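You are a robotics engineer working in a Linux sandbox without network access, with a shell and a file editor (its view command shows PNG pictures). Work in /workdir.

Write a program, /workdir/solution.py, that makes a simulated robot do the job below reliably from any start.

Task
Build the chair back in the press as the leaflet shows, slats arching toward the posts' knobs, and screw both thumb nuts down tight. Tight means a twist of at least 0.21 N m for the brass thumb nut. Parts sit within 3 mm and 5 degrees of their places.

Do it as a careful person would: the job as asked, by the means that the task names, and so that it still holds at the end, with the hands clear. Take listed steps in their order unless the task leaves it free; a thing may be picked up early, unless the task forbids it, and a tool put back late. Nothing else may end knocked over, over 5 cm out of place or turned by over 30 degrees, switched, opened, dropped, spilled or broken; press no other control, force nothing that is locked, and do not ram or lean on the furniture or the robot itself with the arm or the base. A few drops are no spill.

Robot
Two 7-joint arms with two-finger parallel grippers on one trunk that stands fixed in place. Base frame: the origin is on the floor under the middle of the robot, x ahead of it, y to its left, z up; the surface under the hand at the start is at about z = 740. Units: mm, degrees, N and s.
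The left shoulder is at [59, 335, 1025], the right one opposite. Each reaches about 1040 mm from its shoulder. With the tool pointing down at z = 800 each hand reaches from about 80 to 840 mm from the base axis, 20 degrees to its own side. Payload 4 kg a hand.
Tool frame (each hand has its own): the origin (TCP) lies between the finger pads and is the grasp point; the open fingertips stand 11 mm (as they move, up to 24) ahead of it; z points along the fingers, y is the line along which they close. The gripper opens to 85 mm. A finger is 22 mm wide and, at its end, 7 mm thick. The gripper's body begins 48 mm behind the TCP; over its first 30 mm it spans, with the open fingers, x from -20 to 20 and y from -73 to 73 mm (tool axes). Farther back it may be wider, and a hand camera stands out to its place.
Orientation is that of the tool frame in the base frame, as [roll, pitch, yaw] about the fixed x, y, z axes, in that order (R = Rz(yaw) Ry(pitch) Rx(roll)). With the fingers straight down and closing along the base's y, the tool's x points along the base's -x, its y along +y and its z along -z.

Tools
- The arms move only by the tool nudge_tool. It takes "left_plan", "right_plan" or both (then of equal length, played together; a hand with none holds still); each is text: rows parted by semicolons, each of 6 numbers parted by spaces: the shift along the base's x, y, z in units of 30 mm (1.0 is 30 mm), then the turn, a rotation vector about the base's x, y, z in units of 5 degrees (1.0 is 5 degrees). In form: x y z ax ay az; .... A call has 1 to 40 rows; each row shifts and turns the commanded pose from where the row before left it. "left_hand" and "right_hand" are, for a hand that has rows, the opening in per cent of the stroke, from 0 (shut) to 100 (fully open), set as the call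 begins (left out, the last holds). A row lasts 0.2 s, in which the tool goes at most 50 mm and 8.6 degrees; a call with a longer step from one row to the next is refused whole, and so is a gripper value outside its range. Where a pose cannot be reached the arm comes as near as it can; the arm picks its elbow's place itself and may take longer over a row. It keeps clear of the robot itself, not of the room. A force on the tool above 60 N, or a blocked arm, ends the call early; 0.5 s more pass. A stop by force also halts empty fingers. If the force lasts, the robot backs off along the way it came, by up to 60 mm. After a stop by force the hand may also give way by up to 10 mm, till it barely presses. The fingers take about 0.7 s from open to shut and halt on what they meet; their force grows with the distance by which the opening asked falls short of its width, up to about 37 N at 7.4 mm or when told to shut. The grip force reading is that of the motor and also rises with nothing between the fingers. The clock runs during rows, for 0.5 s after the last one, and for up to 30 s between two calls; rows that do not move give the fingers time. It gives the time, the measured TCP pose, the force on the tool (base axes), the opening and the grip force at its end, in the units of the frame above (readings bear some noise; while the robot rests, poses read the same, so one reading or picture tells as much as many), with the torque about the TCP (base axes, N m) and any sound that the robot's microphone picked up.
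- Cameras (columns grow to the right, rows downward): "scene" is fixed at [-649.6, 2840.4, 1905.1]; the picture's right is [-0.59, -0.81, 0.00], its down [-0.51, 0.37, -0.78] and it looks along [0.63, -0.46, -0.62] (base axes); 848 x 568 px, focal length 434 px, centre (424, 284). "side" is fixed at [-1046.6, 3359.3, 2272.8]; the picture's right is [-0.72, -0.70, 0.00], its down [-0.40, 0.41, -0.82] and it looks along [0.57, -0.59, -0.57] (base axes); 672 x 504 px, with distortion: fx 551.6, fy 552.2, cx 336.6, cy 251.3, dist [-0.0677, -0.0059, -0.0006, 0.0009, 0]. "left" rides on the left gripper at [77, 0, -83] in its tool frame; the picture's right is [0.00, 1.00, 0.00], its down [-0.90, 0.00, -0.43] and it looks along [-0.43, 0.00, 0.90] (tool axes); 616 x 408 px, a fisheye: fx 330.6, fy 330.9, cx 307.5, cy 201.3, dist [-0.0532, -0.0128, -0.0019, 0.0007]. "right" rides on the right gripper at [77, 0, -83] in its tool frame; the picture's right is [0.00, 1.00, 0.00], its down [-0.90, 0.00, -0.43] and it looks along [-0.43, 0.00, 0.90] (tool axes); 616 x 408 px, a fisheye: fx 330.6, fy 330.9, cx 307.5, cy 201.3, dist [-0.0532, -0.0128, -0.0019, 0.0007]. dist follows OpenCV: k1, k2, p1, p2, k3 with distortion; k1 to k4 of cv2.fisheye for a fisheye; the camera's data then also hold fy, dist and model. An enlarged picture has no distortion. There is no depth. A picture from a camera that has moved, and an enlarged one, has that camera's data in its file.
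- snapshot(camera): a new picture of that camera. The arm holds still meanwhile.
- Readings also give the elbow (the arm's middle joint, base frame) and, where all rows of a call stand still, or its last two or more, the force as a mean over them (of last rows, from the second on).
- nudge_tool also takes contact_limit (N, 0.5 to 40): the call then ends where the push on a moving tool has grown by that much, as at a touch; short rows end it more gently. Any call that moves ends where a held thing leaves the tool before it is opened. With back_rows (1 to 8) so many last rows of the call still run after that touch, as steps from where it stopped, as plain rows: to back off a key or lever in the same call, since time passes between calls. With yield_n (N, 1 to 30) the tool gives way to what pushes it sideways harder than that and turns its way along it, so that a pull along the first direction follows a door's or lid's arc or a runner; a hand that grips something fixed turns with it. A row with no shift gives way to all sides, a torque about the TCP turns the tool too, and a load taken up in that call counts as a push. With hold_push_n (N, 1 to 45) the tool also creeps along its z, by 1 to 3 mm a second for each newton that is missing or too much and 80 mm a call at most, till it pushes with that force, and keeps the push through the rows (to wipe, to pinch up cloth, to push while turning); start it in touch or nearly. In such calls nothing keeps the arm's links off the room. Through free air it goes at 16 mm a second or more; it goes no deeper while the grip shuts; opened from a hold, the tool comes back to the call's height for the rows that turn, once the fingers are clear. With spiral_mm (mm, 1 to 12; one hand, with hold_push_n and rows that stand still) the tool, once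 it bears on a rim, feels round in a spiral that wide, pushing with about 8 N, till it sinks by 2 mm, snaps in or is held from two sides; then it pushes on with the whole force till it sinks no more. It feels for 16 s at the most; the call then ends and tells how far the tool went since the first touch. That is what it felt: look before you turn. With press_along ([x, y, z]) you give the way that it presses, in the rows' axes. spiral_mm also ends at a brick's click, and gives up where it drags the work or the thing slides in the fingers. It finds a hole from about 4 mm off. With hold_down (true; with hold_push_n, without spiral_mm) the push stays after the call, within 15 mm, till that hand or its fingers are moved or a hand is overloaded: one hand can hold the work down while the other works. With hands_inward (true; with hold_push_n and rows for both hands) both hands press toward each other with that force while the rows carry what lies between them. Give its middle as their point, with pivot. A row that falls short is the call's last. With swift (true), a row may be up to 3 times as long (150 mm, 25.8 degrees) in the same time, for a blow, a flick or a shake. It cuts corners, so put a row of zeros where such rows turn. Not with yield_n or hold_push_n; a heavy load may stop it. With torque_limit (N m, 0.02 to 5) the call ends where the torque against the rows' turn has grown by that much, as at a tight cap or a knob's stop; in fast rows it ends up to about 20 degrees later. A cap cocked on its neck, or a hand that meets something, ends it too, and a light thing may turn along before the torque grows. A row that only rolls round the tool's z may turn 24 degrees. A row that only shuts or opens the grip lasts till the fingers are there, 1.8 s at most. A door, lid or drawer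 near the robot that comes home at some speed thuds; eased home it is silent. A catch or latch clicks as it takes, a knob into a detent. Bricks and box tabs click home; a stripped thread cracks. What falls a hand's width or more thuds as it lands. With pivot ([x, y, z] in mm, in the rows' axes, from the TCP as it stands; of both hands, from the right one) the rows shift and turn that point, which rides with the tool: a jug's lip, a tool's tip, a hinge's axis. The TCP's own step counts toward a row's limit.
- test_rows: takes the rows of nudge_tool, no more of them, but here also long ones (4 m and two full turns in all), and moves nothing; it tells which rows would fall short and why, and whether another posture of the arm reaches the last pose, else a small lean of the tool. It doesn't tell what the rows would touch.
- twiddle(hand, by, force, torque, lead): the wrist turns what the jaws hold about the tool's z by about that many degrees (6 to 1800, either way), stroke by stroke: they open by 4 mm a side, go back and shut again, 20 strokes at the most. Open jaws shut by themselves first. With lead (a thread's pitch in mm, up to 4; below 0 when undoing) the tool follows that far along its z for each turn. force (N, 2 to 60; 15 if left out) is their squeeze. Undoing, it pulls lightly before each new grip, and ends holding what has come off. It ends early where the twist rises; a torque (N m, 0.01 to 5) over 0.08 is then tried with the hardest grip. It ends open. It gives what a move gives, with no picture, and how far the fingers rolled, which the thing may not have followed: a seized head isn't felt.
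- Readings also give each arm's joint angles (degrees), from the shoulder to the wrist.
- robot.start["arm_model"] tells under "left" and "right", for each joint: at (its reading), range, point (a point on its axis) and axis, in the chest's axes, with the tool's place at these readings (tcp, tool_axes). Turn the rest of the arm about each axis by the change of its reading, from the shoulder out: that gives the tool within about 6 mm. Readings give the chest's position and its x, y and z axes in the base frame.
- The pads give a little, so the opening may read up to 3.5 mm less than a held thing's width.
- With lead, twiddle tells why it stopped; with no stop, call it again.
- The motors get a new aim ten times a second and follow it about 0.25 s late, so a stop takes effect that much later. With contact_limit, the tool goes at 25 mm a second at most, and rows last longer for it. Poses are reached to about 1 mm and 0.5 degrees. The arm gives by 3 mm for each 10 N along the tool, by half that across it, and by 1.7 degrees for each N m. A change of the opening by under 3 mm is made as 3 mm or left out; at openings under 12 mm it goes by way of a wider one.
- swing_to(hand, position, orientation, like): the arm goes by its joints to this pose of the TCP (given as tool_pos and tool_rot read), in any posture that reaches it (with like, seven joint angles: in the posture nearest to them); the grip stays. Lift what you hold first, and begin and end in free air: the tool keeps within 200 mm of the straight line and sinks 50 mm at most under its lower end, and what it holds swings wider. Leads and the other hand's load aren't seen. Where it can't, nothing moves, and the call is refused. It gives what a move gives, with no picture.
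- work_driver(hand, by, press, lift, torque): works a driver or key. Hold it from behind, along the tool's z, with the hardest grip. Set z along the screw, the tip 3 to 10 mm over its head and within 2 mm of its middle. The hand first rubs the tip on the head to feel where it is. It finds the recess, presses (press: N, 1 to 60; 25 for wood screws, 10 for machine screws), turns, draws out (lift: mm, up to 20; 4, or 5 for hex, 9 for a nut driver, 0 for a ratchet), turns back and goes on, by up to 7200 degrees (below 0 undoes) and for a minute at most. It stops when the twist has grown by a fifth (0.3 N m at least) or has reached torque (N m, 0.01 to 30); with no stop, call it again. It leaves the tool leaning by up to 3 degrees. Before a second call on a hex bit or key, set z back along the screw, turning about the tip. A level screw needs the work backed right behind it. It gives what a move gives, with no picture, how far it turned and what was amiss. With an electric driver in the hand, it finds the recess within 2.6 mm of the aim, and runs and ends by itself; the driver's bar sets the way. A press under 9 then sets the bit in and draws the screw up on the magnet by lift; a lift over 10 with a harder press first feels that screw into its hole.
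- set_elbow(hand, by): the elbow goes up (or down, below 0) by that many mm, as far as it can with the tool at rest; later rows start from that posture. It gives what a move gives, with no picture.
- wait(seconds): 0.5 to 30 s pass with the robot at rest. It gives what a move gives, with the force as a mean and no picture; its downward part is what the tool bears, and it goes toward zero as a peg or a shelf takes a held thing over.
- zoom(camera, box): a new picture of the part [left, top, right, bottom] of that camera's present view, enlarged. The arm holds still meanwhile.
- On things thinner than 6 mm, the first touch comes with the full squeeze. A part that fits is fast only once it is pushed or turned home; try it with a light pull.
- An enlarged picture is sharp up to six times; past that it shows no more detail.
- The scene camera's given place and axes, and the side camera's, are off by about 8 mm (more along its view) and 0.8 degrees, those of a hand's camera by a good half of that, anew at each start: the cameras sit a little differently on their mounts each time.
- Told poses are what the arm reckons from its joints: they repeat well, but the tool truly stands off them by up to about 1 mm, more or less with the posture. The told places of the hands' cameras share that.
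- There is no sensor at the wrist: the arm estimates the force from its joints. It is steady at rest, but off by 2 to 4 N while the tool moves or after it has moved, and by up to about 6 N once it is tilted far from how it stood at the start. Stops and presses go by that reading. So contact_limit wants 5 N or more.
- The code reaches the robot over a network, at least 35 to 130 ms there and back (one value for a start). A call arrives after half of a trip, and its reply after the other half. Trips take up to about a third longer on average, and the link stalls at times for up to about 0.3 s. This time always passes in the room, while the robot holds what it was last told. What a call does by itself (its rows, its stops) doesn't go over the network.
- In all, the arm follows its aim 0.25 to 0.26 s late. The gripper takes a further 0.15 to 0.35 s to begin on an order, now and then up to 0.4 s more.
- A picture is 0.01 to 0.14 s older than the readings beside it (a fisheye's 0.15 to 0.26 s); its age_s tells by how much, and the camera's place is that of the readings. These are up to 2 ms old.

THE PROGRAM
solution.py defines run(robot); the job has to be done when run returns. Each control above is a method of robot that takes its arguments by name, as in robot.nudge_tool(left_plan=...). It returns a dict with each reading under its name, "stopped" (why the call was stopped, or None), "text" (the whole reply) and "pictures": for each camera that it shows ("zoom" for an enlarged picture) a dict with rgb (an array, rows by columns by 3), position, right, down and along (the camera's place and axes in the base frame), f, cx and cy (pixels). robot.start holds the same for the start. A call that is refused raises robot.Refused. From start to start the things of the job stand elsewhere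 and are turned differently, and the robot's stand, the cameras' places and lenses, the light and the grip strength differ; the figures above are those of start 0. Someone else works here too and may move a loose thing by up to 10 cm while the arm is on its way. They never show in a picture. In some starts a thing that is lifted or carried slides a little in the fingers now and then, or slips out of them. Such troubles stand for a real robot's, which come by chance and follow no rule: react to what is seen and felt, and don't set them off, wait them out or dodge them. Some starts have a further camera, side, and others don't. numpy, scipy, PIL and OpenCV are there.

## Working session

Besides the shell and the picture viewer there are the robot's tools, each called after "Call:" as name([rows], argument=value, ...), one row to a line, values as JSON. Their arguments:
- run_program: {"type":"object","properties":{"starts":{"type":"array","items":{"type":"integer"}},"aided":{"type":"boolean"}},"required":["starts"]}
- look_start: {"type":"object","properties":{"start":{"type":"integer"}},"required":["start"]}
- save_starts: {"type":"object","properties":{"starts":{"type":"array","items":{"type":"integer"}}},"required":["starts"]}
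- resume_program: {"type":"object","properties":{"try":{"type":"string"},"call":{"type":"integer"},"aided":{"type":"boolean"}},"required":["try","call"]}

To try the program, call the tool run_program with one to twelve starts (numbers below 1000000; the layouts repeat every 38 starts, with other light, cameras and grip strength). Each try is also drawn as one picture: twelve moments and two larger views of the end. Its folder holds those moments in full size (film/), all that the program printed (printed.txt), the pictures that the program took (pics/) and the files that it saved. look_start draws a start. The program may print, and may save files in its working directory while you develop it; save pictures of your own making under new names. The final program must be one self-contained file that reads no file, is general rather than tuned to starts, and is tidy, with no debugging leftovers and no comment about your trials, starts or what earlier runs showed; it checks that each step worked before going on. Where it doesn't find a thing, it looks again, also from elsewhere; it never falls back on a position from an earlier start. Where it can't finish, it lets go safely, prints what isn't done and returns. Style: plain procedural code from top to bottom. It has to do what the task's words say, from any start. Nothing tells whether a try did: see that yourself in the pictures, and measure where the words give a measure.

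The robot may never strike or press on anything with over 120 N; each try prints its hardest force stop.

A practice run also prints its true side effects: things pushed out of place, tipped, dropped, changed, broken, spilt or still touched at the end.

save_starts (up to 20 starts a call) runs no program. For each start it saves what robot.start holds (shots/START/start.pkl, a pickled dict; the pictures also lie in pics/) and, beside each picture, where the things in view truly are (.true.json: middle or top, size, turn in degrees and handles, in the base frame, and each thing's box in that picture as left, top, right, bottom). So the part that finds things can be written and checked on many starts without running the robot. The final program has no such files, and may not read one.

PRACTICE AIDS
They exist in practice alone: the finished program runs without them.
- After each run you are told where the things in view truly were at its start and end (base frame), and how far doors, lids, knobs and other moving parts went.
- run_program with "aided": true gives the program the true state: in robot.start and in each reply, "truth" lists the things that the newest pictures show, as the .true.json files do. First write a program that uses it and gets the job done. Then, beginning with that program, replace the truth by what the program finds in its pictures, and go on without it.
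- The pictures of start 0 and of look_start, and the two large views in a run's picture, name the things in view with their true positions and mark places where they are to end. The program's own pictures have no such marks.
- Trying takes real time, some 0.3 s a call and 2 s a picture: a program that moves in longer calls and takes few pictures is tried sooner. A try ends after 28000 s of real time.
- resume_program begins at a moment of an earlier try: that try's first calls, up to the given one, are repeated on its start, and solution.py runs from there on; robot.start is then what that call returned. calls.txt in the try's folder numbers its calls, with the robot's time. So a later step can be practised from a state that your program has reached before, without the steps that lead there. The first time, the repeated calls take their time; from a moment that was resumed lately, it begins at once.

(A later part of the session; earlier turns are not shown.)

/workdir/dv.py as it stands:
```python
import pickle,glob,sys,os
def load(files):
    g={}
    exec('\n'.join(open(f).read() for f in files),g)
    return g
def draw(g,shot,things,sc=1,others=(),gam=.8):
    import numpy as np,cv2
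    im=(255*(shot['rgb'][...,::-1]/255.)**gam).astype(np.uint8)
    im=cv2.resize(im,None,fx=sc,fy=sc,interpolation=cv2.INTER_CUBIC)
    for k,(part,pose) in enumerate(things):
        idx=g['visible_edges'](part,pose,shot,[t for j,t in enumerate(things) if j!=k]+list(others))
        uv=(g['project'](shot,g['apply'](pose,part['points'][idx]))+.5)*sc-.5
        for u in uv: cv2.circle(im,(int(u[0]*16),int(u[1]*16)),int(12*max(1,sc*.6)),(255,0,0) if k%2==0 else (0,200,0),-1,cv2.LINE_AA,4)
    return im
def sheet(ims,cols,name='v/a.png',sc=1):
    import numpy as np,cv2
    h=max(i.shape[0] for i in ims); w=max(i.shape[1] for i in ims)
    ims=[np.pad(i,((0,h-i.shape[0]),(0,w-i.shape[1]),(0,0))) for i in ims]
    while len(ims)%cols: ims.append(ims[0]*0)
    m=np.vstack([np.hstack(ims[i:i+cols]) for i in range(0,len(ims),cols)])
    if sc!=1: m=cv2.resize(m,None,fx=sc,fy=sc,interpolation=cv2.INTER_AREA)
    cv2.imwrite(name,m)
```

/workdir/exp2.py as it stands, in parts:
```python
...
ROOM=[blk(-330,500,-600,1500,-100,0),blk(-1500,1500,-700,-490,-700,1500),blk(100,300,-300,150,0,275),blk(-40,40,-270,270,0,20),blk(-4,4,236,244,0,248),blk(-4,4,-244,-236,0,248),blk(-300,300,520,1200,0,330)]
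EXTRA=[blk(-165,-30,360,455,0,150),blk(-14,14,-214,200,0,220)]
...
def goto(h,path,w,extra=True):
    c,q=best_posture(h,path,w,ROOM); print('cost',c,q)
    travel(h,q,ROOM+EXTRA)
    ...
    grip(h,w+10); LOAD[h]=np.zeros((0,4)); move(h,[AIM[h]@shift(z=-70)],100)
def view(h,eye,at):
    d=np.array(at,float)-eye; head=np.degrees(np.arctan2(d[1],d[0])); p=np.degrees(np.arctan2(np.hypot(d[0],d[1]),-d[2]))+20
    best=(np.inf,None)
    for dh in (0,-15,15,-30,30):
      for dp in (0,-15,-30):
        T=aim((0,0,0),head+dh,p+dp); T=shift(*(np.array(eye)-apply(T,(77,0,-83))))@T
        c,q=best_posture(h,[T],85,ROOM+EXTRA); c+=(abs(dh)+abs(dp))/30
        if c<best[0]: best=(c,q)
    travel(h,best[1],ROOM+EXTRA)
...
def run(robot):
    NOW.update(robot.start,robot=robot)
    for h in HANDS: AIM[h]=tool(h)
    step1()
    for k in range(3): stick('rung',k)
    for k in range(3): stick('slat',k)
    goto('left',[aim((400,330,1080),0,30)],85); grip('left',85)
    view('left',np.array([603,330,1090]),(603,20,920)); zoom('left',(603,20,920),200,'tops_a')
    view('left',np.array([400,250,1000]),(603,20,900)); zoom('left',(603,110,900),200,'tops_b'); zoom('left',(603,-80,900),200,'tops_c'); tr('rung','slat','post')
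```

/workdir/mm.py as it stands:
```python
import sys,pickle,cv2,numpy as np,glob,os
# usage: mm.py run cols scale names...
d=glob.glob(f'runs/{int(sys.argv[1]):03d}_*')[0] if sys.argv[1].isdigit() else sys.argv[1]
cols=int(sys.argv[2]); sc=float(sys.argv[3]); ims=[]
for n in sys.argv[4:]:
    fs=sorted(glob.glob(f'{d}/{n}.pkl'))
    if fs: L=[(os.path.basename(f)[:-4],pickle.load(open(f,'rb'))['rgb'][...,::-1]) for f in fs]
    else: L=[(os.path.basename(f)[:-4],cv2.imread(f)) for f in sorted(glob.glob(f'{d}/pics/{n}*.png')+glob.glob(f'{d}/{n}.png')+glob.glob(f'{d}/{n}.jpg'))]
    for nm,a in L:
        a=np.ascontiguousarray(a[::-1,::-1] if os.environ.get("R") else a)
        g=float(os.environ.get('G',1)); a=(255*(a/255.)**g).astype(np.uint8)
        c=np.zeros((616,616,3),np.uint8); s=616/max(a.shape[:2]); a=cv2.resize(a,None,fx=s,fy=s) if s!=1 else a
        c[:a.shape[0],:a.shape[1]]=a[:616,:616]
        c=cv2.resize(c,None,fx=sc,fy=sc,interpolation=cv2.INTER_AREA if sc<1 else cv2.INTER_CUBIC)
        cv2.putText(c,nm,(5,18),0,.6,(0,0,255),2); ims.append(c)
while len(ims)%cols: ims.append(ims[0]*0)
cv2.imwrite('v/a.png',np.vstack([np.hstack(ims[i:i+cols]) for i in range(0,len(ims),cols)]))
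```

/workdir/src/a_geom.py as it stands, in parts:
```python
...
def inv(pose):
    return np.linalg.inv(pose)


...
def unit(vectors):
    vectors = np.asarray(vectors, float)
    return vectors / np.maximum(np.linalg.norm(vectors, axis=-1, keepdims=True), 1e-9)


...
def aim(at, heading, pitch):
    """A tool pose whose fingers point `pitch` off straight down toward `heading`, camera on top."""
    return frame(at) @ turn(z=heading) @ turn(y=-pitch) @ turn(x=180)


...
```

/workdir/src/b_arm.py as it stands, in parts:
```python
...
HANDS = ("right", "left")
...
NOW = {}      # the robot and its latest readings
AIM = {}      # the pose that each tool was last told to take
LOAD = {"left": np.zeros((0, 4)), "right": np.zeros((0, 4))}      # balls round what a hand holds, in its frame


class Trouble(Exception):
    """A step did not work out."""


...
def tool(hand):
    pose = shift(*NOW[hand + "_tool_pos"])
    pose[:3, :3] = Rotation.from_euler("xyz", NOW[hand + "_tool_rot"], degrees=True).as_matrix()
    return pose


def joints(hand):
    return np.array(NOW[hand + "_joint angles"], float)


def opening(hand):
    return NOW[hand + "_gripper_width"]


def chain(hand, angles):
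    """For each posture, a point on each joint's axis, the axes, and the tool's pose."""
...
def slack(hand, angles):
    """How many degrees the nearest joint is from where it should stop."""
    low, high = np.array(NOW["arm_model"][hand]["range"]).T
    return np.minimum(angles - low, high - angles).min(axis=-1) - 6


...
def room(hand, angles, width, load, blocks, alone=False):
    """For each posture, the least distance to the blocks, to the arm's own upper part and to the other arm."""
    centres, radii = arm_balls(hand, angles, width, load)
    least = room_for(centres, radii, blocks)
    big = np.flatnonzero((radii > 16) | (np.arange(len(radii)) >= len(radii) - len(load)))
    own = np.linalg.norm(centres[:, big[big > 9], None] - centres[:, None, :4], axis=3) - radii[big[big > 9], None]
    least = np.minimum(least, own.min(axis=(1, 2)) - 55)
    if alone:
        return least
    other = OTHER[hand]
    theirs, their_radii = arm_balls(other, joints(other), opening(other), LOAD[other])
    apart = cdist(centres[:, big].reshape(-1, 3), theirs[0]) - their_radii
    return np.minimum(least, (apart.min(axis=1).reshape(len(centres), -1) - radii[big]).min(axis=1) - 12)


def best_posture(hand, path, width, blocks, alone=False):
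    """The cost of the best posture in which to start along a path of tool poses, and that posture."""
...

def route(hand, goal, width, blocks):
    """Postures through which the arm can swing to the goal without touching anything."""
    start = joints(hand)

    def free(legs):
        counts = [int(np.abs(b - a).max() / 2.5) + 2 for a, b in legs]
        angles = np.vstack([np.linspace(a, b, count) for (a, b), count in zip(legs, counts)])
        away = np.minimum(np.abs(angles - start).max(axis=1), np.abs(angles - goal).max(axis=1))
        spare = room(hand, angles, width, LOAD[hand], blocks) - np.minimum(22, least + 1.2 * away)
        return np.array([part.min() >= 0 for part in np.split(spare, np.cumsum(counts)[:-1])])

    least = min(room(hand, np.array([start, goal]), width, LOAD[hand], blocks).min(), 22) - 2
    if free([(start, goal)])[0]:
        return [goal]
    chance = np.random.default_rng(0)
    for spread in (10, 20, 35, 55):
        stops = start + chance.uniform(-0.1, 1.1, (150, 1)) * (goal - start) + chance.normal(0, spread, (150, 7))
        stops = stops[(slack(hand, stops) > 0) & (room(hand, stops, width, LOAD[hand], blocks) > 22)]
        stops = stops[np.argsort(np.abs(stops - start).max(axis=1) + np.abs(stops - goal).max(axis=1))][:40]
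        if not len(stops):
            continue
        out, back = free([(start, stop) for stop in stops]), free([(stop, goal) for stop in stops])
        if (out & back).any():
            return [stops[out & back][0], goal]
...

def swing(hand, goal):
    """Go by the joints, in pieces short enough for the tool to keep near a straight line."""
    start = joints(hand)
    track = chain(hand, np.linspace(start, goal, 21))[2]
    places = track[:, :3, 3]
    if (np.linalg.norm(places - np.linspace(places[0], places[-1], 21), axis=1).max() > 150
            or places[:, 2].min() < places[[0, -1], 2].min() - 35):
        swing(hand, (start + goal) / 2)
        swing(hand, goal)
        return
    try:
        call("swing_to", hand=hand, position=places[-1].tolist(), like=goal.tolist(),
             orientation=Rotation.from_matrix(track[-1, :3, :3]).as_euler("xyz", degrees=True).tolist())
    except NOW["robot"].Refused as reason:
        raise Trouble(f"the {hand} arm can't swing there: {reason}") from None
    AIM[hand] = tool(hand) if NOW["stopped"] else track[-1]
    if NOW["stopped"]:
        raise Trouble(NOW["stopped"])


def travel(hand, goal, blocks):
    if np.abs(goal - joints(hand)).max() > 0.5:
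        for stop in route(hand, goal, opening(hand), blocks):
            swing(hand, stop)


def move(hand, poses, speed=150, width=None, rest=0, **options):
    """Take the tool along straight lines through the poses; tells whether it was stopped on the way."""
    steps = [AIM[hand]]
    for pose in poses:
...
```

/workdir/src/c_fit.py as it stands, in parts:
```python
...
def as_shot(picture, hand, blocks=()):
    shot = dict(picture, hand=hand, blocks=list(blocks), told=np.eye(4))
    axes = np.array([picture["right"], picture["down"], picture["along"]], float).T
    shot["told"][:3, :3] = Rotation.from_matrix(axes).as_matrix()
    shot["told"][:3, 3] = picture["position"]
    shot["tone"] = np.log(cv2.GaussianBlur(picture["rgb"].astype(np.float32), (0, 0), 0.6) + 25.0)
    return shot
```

```bash
cd /workdir; cat > t3.py <<'E'
from dv import *
import time
g=load(['src/a_geom.py','src/b_arm.py','exp2.py']); globals().update(g)
np.set_printoptions(precision=0,suppress=True,linewidth=170)
NOW.update(pickle.load(open('shots/0/start.pkl','rb')))
print(open('runs/009_start0/printed.txt').read()[:1200])
NOW['right_joint angles']=[26, 55, -14, 53, 12, 72, 51]
NOW['left_joint angles']=best_posture('left',[aim((400,330,1080),0,30)],85,ROOM)[1]
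def travel(h,q,b):
    r=route(h,q,85,b); print(r); a=joints(h)
    for s in r:
        p,_,T=chain(h,np.linspace(a,s,6)); print(np.c_[T[:,:3,3],p[:,3],p[:,5],room(h,np.linspace(a,s,6),85,LOAD[h],b)]); a=s
g['travel']=travel
view('right',np.array([450,-190,980]),(603,20,830))
E
python3 t3.py
```

```text
   #1 1s nudge l [415.4, 197.0, 1148.4] [-180.0, 0.0, 179.9] F [0.0, 0.0, 0.2] T [0.0, 0.0, 0.0] w 85.1 J [-12, 12, -42, 76, 8, 93, 151]  {'left_hand': 100.0} 
cost 0.9240782908635867 [-92.28893499 -36.90789808 -43.56068495 120.18350781 -50.14741849
  72.30868395  60.10850094]
   #2 7s swing l [399.8, 330.4, 1080.2] [-179.7, -29.9, -0.4] F [0.1, -1.9, 0.7] T [0.52, 0.07, 0.49] w 85.1 J [-87, -34, -43, 120, -47, 68, 56] dq 4.6  
cost 0.7224866051128459 [ 72.3454956   36.21027958  40.30816889 108.2735098  -31.44088314
  47.1028237   72.65401847]
   #3 11s swing r [360.9, -26.0, 836.3] [180.0, 0.2, 88.0] F [0.2, -0.1, 1.3] T [0.06, 0.13, 0.06] w 85.1 J [71, 35, 39, 108, -30, 46, 71] dq 1.2  
   #4 12s nudge r [360.9, -26.0, 836.2] [180.0, 0.2, 88.0] F [0.2, -0.1, 1.3] T [0.08, 0.13, 0.06] w 42.2 J [71, 35, 39, 108, -30, 46, 71]  {'right_hand': 49.41} 
   #5 14s nudge r [361.1, -26.6, 765.6] [180.0, 0.3, 88.0] F [1.2, -0.2, 1.4] T [-0.1, 0.15, -0.12] w 42.2 J [66, 43, 31, 110, -36, 36, 76]   
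   #6 16s nudge r [361.2, -25.7, 765.8] [-179.9, 0.2, 88.0] F [0.0, -0.4, 2.5] T [-0.19, 0.06, -0.18] w 28.1 J [66, 43, 31, 110, -36, 36, 76]  {'right_hand': 0.0} 
   #7 17s nudge r [361.2, -26.3,
[array([  6.,  16., -41.,  61.,  26.,  56.,  40.]), array([ 34.,  26.,   1., 111.,  55., -52.,  22.]), array([ -4.,  57.,  14., 130.,  81., -93.,   5.])]
[[ 611.    9.  868.  372. -184. 1267.  606.    5. 1178.  -26.]
 [ 636.   13.  957.  347. -220. 1313.  587.  -24. 1261.   -7.]
 [ 650.   12. 1052.  313. -253. 1352.  554.  -52. 1339.   38.]
 [ 649.    8. 1148.  271. -283. 1386.  509.  -78. 1410.   60.]
 [ 633.    4. 1244.  223. -307. 1412.  451.  -99. 1472.   60.]
 [ 601.    2. 1335.  169. -325. 1431.  383. -113. 1522.   60.]]
[[ 601.    2. 1335.  169. -325. 1431.  383. -113. 1522.   60.]
 [ 649.   39. 1303.  184. -311. 1427.  410.  -93. 1447.   60.]
 [ 662.   84. 1263.  196. -294. 1421.  424.  -83. 1370.   60.]
 [ 635.  130. 1215.  207. -274. 1415.  426.  -83. 1295.   60.]
 [ 572.  165. 1164.  214. -253. 1409.  415.  -94. 1227.   60.]
 [ 481.  180. 1121.  219. -230. 1402.  395. -113. 1169.   60.]]
[[ 481.  180. 1121.  219. -230. 1402.  395. -113. 1169.   60.]
 [ 511.  116. 1047.  266. -234. 1379.  422. -172. 1113.   60.]
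 [ 521.   50.  985.  312. -251. 1352.  432. -237. 1062.   44.]
 [ 514.  -15.  937.  354. -278. 1322.  425. -301. 1016.   16.]
 [ 497.  -74.  905.  388. -316. 1287.  401. -360.  976.   31.]
 [ 475. -126.  890.  414. -361. 1250.  365. -411.  944.    4.]]
```

```bash
cd /workdir; python3 - <<'E'
s=open('src/b_arm.py').read()
s=s.replace('''    return np.minimum(least, (apart.min(axis=1).reshape(len(centres), -1) - radii[big]).min(axis=1) - 12)''','''    return np.minimum(least, (apart.min(axis=1).reshape(len(centres), -1) - radii[big]).min(axis=1) - 55)''')
s=s.replace('''def route(hand, goal, width, blocks):
    """Postures through which the arm can swing to the goal without touching anything."""
    start = joints(hand)
''','''def route(hand, goal, blocks, straight):
    """Postures through which the arm can swing to the goal without touching anything."""
    start, width = joints(hand), opening(hand)
''')
s=s.replace('''    if free([(start, goal)])[0]:
        return [goal]
    chance = np.random.default_rng(0)
''','''    if straight and free([(start, goal)])[0]:
        return [goal]
''')
s=s.replace("chance.","CHANCE.")
s=s.replace('''class Trouble''','''CHANCE = np.random.default_rng(0)


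class Trouble''').replace('''in its frame


CHANCE''','''in its frame
CHANCE''')
s=s.replace('''def swing(hand, goal):
    """Go by the joints, in pieces short enough for the tool to keep near a straight line."""''','''def swing(hand, goal):
    """Go by the joints, in pieces short enough for the tool to keep near a straight line; tells if it went."""''')
s=s.replace('''        swing(hand, (start + goal) / 2)
        swing(hand, goal)
        return
''','''        return swing(hand, (start + goal) / 2) and swing(hand, goal)
''')
s=s.replace('''    except NOW["robot"].Refused as reason:
        raise Trouble(f"the {hand} arm can't swing there: {reason}") from None
''','''    except NOW["robot"].Refused:
        return False
''')
s=s.replace('''        raise Trouble(NOW["stopped"])


def travel(hand, goal, blocks):
    if np.abs(goal - joints(hand)).max() > 0.5:
        for stop in route(hand, goal, opening(hand), blocks):
            swing(hand, stop)
''','''        raise Trouble(NOW["stopped"])
    return True


def travel(hand, goal, blocks):
    for attempt in range(5):
        if np.abs(goal - joints(hand)).max() < 0.5:
            return
        if all(swing(hand, stop) for stop in route(hand, goal, blocks, attempt == 0)):
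            return
    raise Trouble(f"the {hand} arm can't swing to where it is needed")
''')
open('src/b_arm.py','w').write(s)
E
cat > src/d_look.py <<'E'
# ---------------------------------------------------------------- choosing where to look from

LENS = {}      # for each hand, its camera's data and that camera's pose in the tool's frame


def view_cost(hand, poses, points, toward, distance):
    """How poorly tool poses show the points, seen from about that distance on the side `toward`."""
    cameras = poses @ LENS[hand]["mount"]
    local = np.einsum("nji,nkj->nki", cameras[:, :3, :3], points[None] - cameras[:, None, :3, 3])
    radius = np.maximum(np.hypot(local[..., 0], local[..., 1]), 1e-6)
    off = np.degrees(np.arctan2(radius, local[..., 2])) / radius
    side, down = np.abs(local[..., 0] * off), local[..., 1] * off
    fingers = np.minimum(down - 3, np.maximum(side - 11, down - 26))
    outside = np.maximum(np.maximum(side - 44, -down - 28), np.maximum(fingers, 0)).max(axis=1)
    away = cameras[:, :3, 3] - points.mean(axis=0)
    angle = np.degrees(np.arccos(np.clip(unit(away) @ unit(toward), -1, 1)))
    return outside + (angle / 16) ** 2 + (np.log(np.linalg.norm(away, axis=1) / distance) / 0.28) ** 2


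def viewpoint(hand, points, toward, distance, blocks):
    """The cost of the best posture for looking at the points, and that posture."""
    points, here = np.atleast_2d(points), joints(hand)
    low, high = np.array(NOW["arm_model"][hand]["range"]).T
    usual = CHANCE.normal((0, 25, 0, 95, 0, 55, 0), (50, 25, 40, 30, 50, 35, 90), (2500, 7))
    angles = np.vstack([here, CHANCE.normal(here, 25, (1500, 7)), usual])
    for spread in (16, 11, 8, 5, 3, 0):
        angles = np.clip(angles, low + 8, high - 8)
        cost = view_cost(hand, chain(hand, angles)[2], points, toward, distance)
        cost += np.abs(angles - here).max(axis=1) / 60 + (np.abs(angles - here).max(axis=1) > 0.5) * 0.4
        order = np.argsort(cost)[:250]
        angles, cost = angles[order], cost[order]
        cost += np.maximum(0, 25 - room(hand, angles, 85, LOAD[hand], blocks)) / 3
        cost += np.maximum(0, 1 - slack(hand, angles) / 20) ** 2
        best = np.argsort(cost)[:30]
        found = cost[best[0]], angles[best[0]]
        angles = np.vstack([angles[best], CHANCE.normal(np.repeat(angles[best], 40, axis=0), spread)])
    return found if room(hand, found[1], 85, LOAD[hand], blocks)[0] > 12 else (np.inf, None)
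E
python3 - <<'E'
s=open('/workdir/exp2.py').read()
a=s.index('def view('); b=s.index('LOW=')
s=s[:a]+'''def view(h,pts,toward,d):
    c,q=viewpoint(h,np.array(pts,float),np.array(toward,float),d,ROOM+EXTRA); print('view',c,q.round()); travel(h,q,ROOM+EXTRA)
'''+s[b:]
s=s.replace("view('right',np.array([450,-190,980]),(603,20,830))","view('right',[(603,190,800),(603,-150,800),(603,190,920),(603,-150,920)],(-1,-1,1),380)")
s=s.replace("view('left',np.array([603,330,1090]),(603,20,920))","view('left',[(603,190,920),(603,-150,920)],(0,.3,1),300)")
s=s.replace("view('left',np.array([400,250,1000]),(603,20,900))","view('left',[(603,190,920),(603,-150,920)],(-1,.5,1),300)")
s=s.replace("    for h in HANDS: AIM[h]=tool(h)\n","    for h in HANDS: AIM[h]=tool(h); LENS[h]={'mount':inv(tool(h))@as_shot(robot.start['pictures'][h],h)['told']}\n")
s=s.replace("print('cost',c,q)","print('cost',round(c,2),None if q is None else q.round())")
open('/workdir/exp2.py','w').write(s)
E
cat > t3.py <<'E'
from dv import *
import time
g=load(['src/a_geom.py','src/b_arm.py','src/c_fit.py','src/d_look.py','exp2.py']); globals().update(g)
np.set_printoptions(precision=0,suppress=True,linewidth=170)
NOW.update(pickle.load(open('shots/0/start.pkl','rb')))
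for h in HANDS: LENS[h]={'mount':inv(tool(h))@as_shot(NOW['pictures'][h],h)['told']}
NOW['right_joint angles']=[26, 55, -14, 53, 12, 72, 51]
NOW['left_joint angles']=best_posture('left',[aim((400,330,1080),0,30)],85,ROOM)[1]
def travel(h,q,b):
    r=route(h,q,b,True); print(r); a=joints(h)
    p,_,T=chain(h,q); print(T[0],(T[0]@LENS[h]['mount'])[:3,3])
g['travel']=travel
for k in range(3):
  t=time.time();view('right',[(603,190,800),(603,-150,800),(603,190,920),(603,-150,920)],(-1,-1,1),380); print(time.time()-t)
E
python3 t3.py;  cat src/a_geom.py src/b_arm.py src/c_fit.py src/d_look.py src/z_log.py exp2.py > solution.py
```

```text
view 2.5355626777820817 [-25.  11. -57.  92.  12.  63. 130.]
[array([-13.,  22., -43.,  90.,   8.,  60.,  93.]), array([-25.,  11., -57.,  92.,  12.,  63., 130.])]
[[  -1.    0.    0.  474.]
 [   0.    1.    0. -156.]
 [  -0.    0.   -1. 1102.]
 [   0.    0.    0.    1.]] [ 380. -143. 1161.]
0.15018725395202637
view 2.265363340377643 [-26.  -2. -50. 111.   3.  40. 139.]
[array([ -9.,  14., -48.,  99.,   2.,  39., 113.]), array([-26.,  -2., -50., 111.,   3.,  40., 139.])]
[[  -1.    0.    0.  455.]
 [   0.    1.    0. -157.]
 [  -0.    0.   -1. 1068.]
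 [   0.    0.    0.    1.]] [ 350. -147. 1107.]
0.12421107292175293
view 1.981394415861279 [ -1.  -1. -38. 125.  49.  23. 113.]
[array([ 13.,  16., -40.,  92.,  34.,  37.,  86.]), array([ -1.,  -1., -38., 125.,  49.,  23., 113.])]
[[  -1.   -0.    1.  467.]
 [  -0.    1.    0. -139.]
 [  -1.    0.   -1. 1046.]
 [   0.    0.    0.    1.]] [ 356. -158. 1052.]
0.12356400489807129
```

Call:
run_program(starts=[0], aided=true)

```text
start 0: the program crashed; ended at 93 s after 60 calls; force stops 0; side effects: none; picture: runs/010_start0/film.png
truly, at the start (base frame, mm): ash chair post middle [361.0, -34.0, 754.0], turned -92.0 degrees; ash chair post middle [419.0, 93.0, 754.0], turned -89.0 degrees; short oak rung middle [450.0, 454.0, 818.0], turned -90.0 degrees; short oak rung middle [505.0, 454.0, 818.0], turned -90.0 degrees; short oak rung middle [560.0, 454.0, 818.0], turned -90.0 degrees; arched cherry slat middle [451.0, 382.0, 818.0], turned -90.0 degrees; arched cherry slat middle [506.0, 382.0, 818.0], turned -90.0 degrees; arched cherry slat middle [561.0, 382.0, 818.0], turned -90.0 degrees; walnut saddle block middle [436.0, -351.0, 752.0], turned -29.0 degrees; walnut saddle block middle [341.0, -377.0, 752.0], turned -174.0 degrees; press bar middle [521.0, 27.0, 750.0], turned -88.0 degrees; steel washer middle [621.0, -319.0, 756.0], turned -107.0 degrees; steel washer middle [601.0, -386.0, 756.0], turned -107.0 degrees; brass thumb nut middle [357.0, -292.0, 747.0], turned -87.0 degrees; brass thumb nut middle [414.0, -417.0, 747.0], turned -67.0 degrees
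truly, at the end (base frame, mm): ash chair post middle [603.0, 3.0, 782.0], turned -90.0 degrees; ash chair post middle [419.0, 93.0, 754.0], turned -89.0 degrees; short oak rung middle [581.0, 170.0, 792.0], turned -91.0 degrees; short oak rung middle [603.0, 110.0, 851.0], turned -90.0 degrees; short oak rung middle [569.0, 454.0, 818.0], turned -90.0 degrees; arched cherry slat middle [451.0, 382.0, 818.0], turned -90.0 degrees; arched cherry slat middle [506.0, 382.0, 818.0], turned -90.0 degrees; arched cherry slat middle [561.0, 382.0, 818.0], turned -90.0 degrees; walnut saddle block middle [436.0, -351.0, 752.0], turned -29.0 degrees; walnut saddle block middle [341.0, -377.0, 752.0], turned -174.0 degrees; press bar middle [521.0, 27.0, 750.0], turned -88.0 degrees; steel washer middle [621.0, -319.0, 756.0], turned -107.0 degrees; steel washer middle [601.0, -386.0, 756.0], turned -107.0 degrees; brass thumb nut middle [357.0, -292.0, 747.0], turned -87.0 degrees; brass thumb nut middle [414.0, -417.0, 747.0], turned -67.0 degrees; leaflet middle [828.0, -194.0, 873.0], turned -93.0 degrees
8, -24.9, 0.2] F [0.5, -0.4, 0.6] T [0.26, 0.25, 0.26] w 0.0 J [-37, 27, -25, 113, 14, 17, 4]  {'left_hand': 0.0} 
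   #51 82s nudge l [554.7, 454.1, 926.0] [179.9, -25.0, 0.2] F [1.1, -1.3, 0.4] T [0.46, 0.03, 0.27] w 0.0 J [-40, 24, -29, 110, 11, 24, 6]   stopped in row 3 (left hand): the held thing left the tool; the commanded pose is now the measured one
cost 0.62 [ 21.  32. -21.  85.  35.  49. -57.]
   #52 84s swing l [611.0, 446.6, 1034.6] [-170.2, -31.9, -3.4] F [2.0, -0.4, -0.5] T [0.4, 0.25, 0.37] w 0.0 J [-28, 16, -22, 99, 18, 32, -3] dq 1.7  
   #53 88s swing l [597.2, 50.3, 969.4] [-180.0, -24.9, -0.2] F [1.5, 0.5, -1.0] T [0.15, 0.31, 0.15] w 0.0 J [21, 32, -21, 85, 35, 48, -57] dq 0.3  
   #54 89s nudge l [597.6, 50.4, 938.2] [-180.0, -25.0, -0.2] F [1.2, -1.2, -0.3] T [0.44, 0.24, 0.25] w 0.0 J [22, 33, -19, 88, 37, 44, -60]   
   #57 90s nudge l [597.5, 50.7, 918.3] [180.0, -24.9, -0.2] F [-0.9, 0.9, 1.0] T [0.16, -0.08, 0.3] w 0.0 J [22, 35, -18, 89, 38, 41, -62]  {'contact_limit': 7} 
   #58 91s nudge l [597.5, 50.7, 918.3] [180.0, -24.9, -0.2] F [-0.8, 1.0, 0.9] T [0.15, -0.07, 0.3] w 20.0 J [22, 35, -18, 89, 38, 41, -62]  {'left_hand': 23.53} 
   #59 92s nudge l [567.2, 51.2, 982.2] [-180.0, -25.0, -0.2] F [1.3, -0.3, 0.4] T [0.46, 0.28, 0.09] w 20.0 J [21, 28, -22, 89, 35, 49, -59]   
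      T short oak rung [581.0, 170.0, 792.0] -91.0 135
      T short oak rung [603.0, 110.0, 851.0] -90.0 0
      T short oak rung [569.0, 454.0, 818.0] -90.0 8
cost inf None
Traceback (most recent call last):
  File "solution.py", line 670, in run
    for k in range(3): stick('slat',k)
                       ~~~~~^^^^^^^^^^
  File "solution.py", line 659, in stick
    pick('left',T,G,w,[(0,0,z,14) for z in (-58,-35,-10,15)],50)
    ~~~~^^^^^^^^^^^^^^^^^^^^^^^^^^^^^^^^^^^^^^^^^^^^^^^^^^^^^^^^
  File "solution.py", line 638, in pick
    g=T@G; goto(h,[g@shift(z=-70),g,shift(z=lift)@g],w+14); grip(h,w+14)
           ~~~~^^^^^^^^^^^^^^^^^^^^^^^^^^^^^^^^^^^^^^^^^^^
  File "solution.py", line 636, in goto
    travel(h,q,ROOM+EXTRA)
    ~~~~~~^^^^^^^^^^^^^^^^
  File "solution.py", line 370, in travel
    if np.abs(goal - joints(hand)).max() < 0.5:
              ~~~~~^~~~~~~~~~~~~~
TypeError: unsupported operand type(s) for -: 'NoneType' and 'float'
```

```bash
cd /workdir; cut -c1-260 runs/010_start0/printed.txt | tail -n +14 | grep -E "contact_limit|T short|T arch|T ash|cost|view|REF|Error|_hand': 0.0"
```

```text
view 2.4910057755619905 [  0. -11. -15. 126. -17.  30. -20.]
cost 1.77 [-143.  -35.  -79.  128.  -66.   65.   96.]
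   #19 40s nudge l [444.7, 454.6, 886.6] [180.0, -25.0, 0.0] F [2.0, -1.0, 1.2] T [0.41, 0.34, 0.51] w 10.4 J [-153, -39, -96, 130, -79, 59, 103]  {'left_hand': 0.0} 
cost 0.76 [-118.  -71.  -67.   96.  -84.   90.   39.]
   #26 48s nudge l [597.7, 169.5, 918.4] [180.0, -25.2, 0.2] F [0.2, -0.2, -0.4] T [0.4, -0.04, 0.4] w 10.0 J [-117, -73, -73, 100, -87, 83, 41]  {'contact_limit': 7} 
      T short oak rung [581.0, 170.0, 792.0] -92.0 135
      T short oak rung [505.0, 454.0, 818.0] -90.0 0
      T short oak rung [560.0, 454.0, 818.0] -90.0 0
cost 0.89 [-146.  -45.  -81.  120.  -72.   74.   92.]
   #34 58s nudge l [499.7, 453.6, 886.7] [180.0, -25.1, 0.1] F [1.6, -2.6, -0.7] T [0.63, 0.21, 0.38] w 10.4 J [-151, -51, -91, 121, -83, 70, 96]  {'left_hand': 0.0} 
cost 0.78 [-113.  -72.  -69.   91.  -83.   88.   29.]
   #41 68s nudge l [598.2, 109.9, 919.8] [-180.0, -25.2, 0.2] F [1.2, -1.4, 4.6] T [0.46, 0.14, 0.25] w 10.4 J [-112, -73, -75, 95, -85, 81, 30]  {'contact_limit': 7} 
      T short oak rung [581.0, 170.0, 792.0] -91.0 135
      T short oak rung [603.0, 110.0, 851.0] -90.0 0
      T short oak rung [564.0, 450.0, 818.0] -90.0 5
cost 0.88 [-48.  19. -35. 113.   9.  27.  10.]
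   #50 81s nudge l [554.5, 453.5, 887.7] [179.8, -24.9, 0.2] F [0.5, -0.4, 0.6] T [0.26, 0.25, 0.26] w 0.0 J [-37, 27, -25, 113, 14, 17, 4]  {'left_hand': 0.0} 
cost 0.62 [ 21.  32. -21.  85.  35.  49. -57.]
   #57 90s nudge l [597.5, 50.7, 918.3] [180.0, -24.9, -0.2] F [-0.9, 0.9, 1.0] T [0.16, -0.08, 0.3] w 0.0 J [22, 35, -18, 89, 38, 41, -62]  {'contact_limit': 7} 
      T short oak rung [581.0, 170.0, 792.0] -91.0 135
      T short oak rung [603.0, 110.0, 851.0] -90.0 0
      T short oak rung [569.0, 454.0, 818.0] -90.0 8
cost inf None
TypeError: unsupported operand type(s) for -: 'NoneType' and 'float'
```

```bash
cd /workdir; python3 mm.py 10 3 0.8 rung0_obs rung0_own rung0_done rung1_obs rung1_own rung1_done; cut -c1-200 runs/010_start0/printed.txt | sed -n 18,62p
```

```text
   #14 30s swing r [447.8, -30.8, 1016.2] [-162.4, -10.0, 51.3] F [-0.8, -0.4, 0.0] T [0.2, -0.07, -0.02] w 84.7 J [0, 30, -40, 83, 0, 68, 17] dq 1.5  
   #15 33s swing r [418.1, -187.2, 1051.4] [-154.6, -26.3, -22.0] F [2.3, -1.4, 0.9] T [0.06, 0.49, -0.12] w 84.7 J [0, -10, -15, 126, -17, 29, -19] dq 1.0  
cost 1.77 [-143.  -35.  -79.  128.  -66.   65.   96.]
   #16 36s swing l [415.1, 454.3, 950.9] [-179.9, -25.3, 0.1] F [0.2, -0.5, 1.0] T [0.44, -0.04, 0.39] w 85.1 J [-142, -32, -80, 128, -65, 62, 94] dq 2.7  
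   #17 37s nudge l [415.1, 454.0, 951.0] [-179.9, -25.3, 0.0] F [0.0, -0.7, 0.7] T [0.46, -0.08, 0.4] w 24.4 J [-142, -32, -80, 128, -65, 62, 94]  {'left_hand': 28.24} 
   #18 39s nudge l [444.8, 454.6, 886.5] [180.0, -25.0, 0.0] F [1.9, -1.0, 0.7] T [0.43, 0.32, 0.51] w 24.4 J [-153, -39, -96, 130, -79, 59, 103]   
   #19 40s nudge l [444.7, 454.6, 886.6] [180.0, -25.0, 0.0] F [2.0, -1.0, 1.2] T [0.41, 0.34, 0.51] w 10.4 J [-153, -39, -96, 130, -79, 59, 103]  {'left_hand': 0.0} 
   #20 41s nudge l [444.1, 453.7, 937.2] [180.0, -25.0, 0.0] F [1.4, -1.8, 0.6] T [0.39, 0.25, 0.22] w 10.4 J [-145, -35, -87, 125, -68, 61, 93]   
cost 0.76 [-118.  -71.  -67.   96.  -84.   90.   39.]
   #21 44s swing l [530.7, 424.1, 1098.2] [-173.6, -45.1, 13.2] F [-0.8, 0.3, -0.7] T [0.32, 0.03, 0.26] w 10.4 J [-120, -50, -57, 115, -76, 66, 61] dq 4.2  
   #22 46s swing l [598.0, 169.3, 970.1] [180.0, -25.2, 0.1] F [2.8, -0.3, 0.4] T [0.33, 0.52, 0.16] w 10.0 J [-117, -69, -69, 96, -82, 86, 38] dq 3.1  
   #23 47s nudge l [597.6, 169.7, 938.3] [-180.0, -25.3, 0.1] F [1.1, -0.5, -0.8] T [0.28, 0.16, 0.32] w 10.0 J [-117, -71, -72, 99, -85, 84, 40]   
   #26 48s nudge l [597.7, 169.5, 918.4] [180.0, -25.2, 0.2] F [0.2, -0.2, -0.4] T [0.4, -0.04, 0.4] w 10.0 J [-117, -73, -73, 100, -87, 83, 41]  {'contact_limit': 7} 
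   #27 49s nudge l [597.6, 169.6, 918.4] [180.0, -25.2, 0.2] F [0.1, -0.2, -0.5] T [0.4, -0.06, 0.4] w 20.0 J [-117, -73, -73, 100, -87, 83, 41]  {'left_hand': 23.53} 
   #28 50s nudge l [567.8, 169.4, 982.1] [180.0, -25.2, 0.2] F [0.1, 0.6, -1.4] T [0.09, 0.07, 0.03] w 20.0 J [-113, -68, -67, 100, -79, 87, 40]   
      T short oak rung [581.0, 170.0, 792.0] -92.0 135
      T short oak rung [505.0, 454.0, 818.0] -90.0 0
      T short oak rung [560.0, 454.0, 818.0] -90.0 0
cost 0.89 [-146.  -45.  -81.  120.  -72.   74.   92.]
   #30 52s swing l [526.4, 334.6, 1055.7] [-172.3, -29.8, 0.4] F [0.2, -0.4, -1.7] T [0.41, -0.07, 0.29] w 20.0 J [-120, -56, -59, 107, -69, 82, 59] dq 4.3  
   #31 55s swing l [469.6, 454.2, 951.1] [179.7, -25.1, 0.3] F [0.3, -0.4, -1.7] T [0.33, -0.17, 0.14] w 20.0 J [-146, -44, -81, 120, -72, 74, 91] dq 0.6  
   #32 56s nudge l [469.6, 454.1, 951.2] [179.7, -25.1, 0.3] F [0.3, -0.2, -1.4] T [0.32, -0.15, 0.13] w 24.1 J [-146, -44, -80, 120, -72, 74, 91]  {'left_hand': 28.24} 
   #33 57s nudge l [498.9, 454.5, 886.8] [180.0, -25.1, 0.1] F [1.5, -2.5, -0.2] T [0.62, 0.22, 0.41] w 24.1 J [-151, -51, -91, 121, -83, 70, 96]   
   #34 58s nudge l [499.7, 453.6, 886.7] [180.0, -25.1, 0.1] F [1.6, -2.6, -0.7] T [0.63, 0.21, 0.38] w 10.4 J [-151, -51, -91, 121, -83, 70, 96]  {'left_hand': 0.0} 
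   #35 59s nudge l [499.7, 454.5, 937.7] [-179.9, -25.1, 0.1] F [1.1, -0.8, -0.3] T [0.51, 0.17, 0.11] w 10.4 J [-148, -47, -85, 117, -75, 73, 89]   
cost 0.78 [-113.  -72.  -69.   91.  -83.   88.   29.]
   #36 62s swing l [620.7, 359.8, 1171.6] [-164.2, -50.9, 4.8] F [-1.3, 0.3, -0.5] T [0.2, 0.06, 0.33] w 10.4 J [-120, -58, -55, 98, -78, 68, 44] dq 3.6  
   #37 65s swing l [597.9, 110.3, 970.5] [-180.0, -25.1, 0.2] F [0.9, 0.1, 0.3] T [0.11, 0.22, 0.22] w 10.4 J [-112, -70, -71, 91, -81, 85, 28] dq 2.7  
   #38 66s nudge l [598.1, 109.6, 938.5] [-180.0, -25.1, 0.2] F [0.3, 0.1, 2.4] T [0.11, 0.13, 0.07] w 10.4 J [-112, -72, -73, 93, -83, 82, 30]   
   #41 68s nudge l [598.2, 109.9, 919.8] [-180.0, -25.2, 0.2] F [1.2, -1.4, 4.6] T [0.46, 0.14, 0.25] w 10.4 J [-112, -73, -75, 95, -85, 81, 30]  {'contact_limit': 7} 
   #42 69s nudge l [598.0, 110.0, 918.3] [-180.0, -25.2, -0.3] F [0.4, -1.6, 2.5] T [0.43, 0.18, 0.3] w 20.0 J [-112, -73, -75, 95, -85, 81, 31]  {'left_hand': 23.53} 
   #43 70s nudge l [567.9, 109.5, 982.2] [-180.0, -25.3, -0.2] F [0.3, -0.7, -0.6] T [0.47, -0.09, 0.31] w 20.0 J [-108, -68, -68, 95, -78, 86, 30]   
      T short oak rung [581.0, 170.0, 792.0] -91.0 135
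      T short oak rung [603.0, 110.0, 851.0] -90.0 0
      T short oak rung [564.0, 450.0, 818.0] -90.0 5
cost 0.88 [-48.  19. -35. 113.   9.  27.  10.]
   #45 73s swing l [473.8, 132.5, 987.4] [178.8, -12.2, -4.0] F [1.7, -1.8, -0.3] T [0.46, 0.2, 0.23] w 20.0 J [-102, -46, -85, 99, -53, 77, 28] dq 1.3  
   #46 75s swing l [479.4, 325.1, 1116.3] [179.3, -30.2, 3.2] F [0.2, -0.8, 0.0] T [0.42, 0.11, 0.37] w 20.0 J [-75, -13, -60, 105, -21, 52, 18] dq 0.8  
   #47 77s swing l [525.5, 454.8, 950.5] [179.9, -25.0, 0.2] F [1.2, -1.2, 0.8] T [0.24, 0.39, 0.39] w 20.0 J [-47, 19, -34, 112, 7, 27, 10] dq 0.8  
   #48 78s nudge l [525.5, 454.6, 950.6] [179.9, -25.0, 0.2] F [0.9, -1.2, 0.7] T [0.24, 0.3, 0.37] w 24.1 J [-47, 19, -34, 112, 7, 27, 10]  {'left_hand': 28.24} 
   #49 80s nudge l [554.9, 453.6, 887.9] [179.8, -25.0, 0.1] F [1.0, -0.7, 0.9] T [0.3, 0.23, 0.25] w 24.1 J [-37, 27, -25, 113, 14, 17, 4]   
   #50 81s nudge l [554.5, 453.5, 887.7] [179.8, -24.9, 0.2] F [0.5, -0.4, 0.6] T [0.26, 0.25, 0.26] w 0.0 J [-37, 27, -25, 113, 14, 17, 4]  {'left_hand': 0.0} 
   #51 82s nudge l [554.7, 454.1, 926.0] [179.9, -25.0, 0.2] F [1.1, -1.3, 0.4] T [0.46, 0.03, 0.27] w 0.0 J [-40, 24, -29, 110, 11, 24, 6]   stopped in row 3 (left hand): the held thing left the tool
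cost 0.62 [ 21.  32. -21.  85.  35.  49. -57.]
   #52 84s swing l [611.0, 446.6, 1034.6] [-170.2, -31.9, -3.4] F [2.0, -0.4, -0.5] T [0.4, 0.25, 0.37] w 0.0 J [-28, 16, -22, 99, 18, 32, -3] dq 1.7  
```

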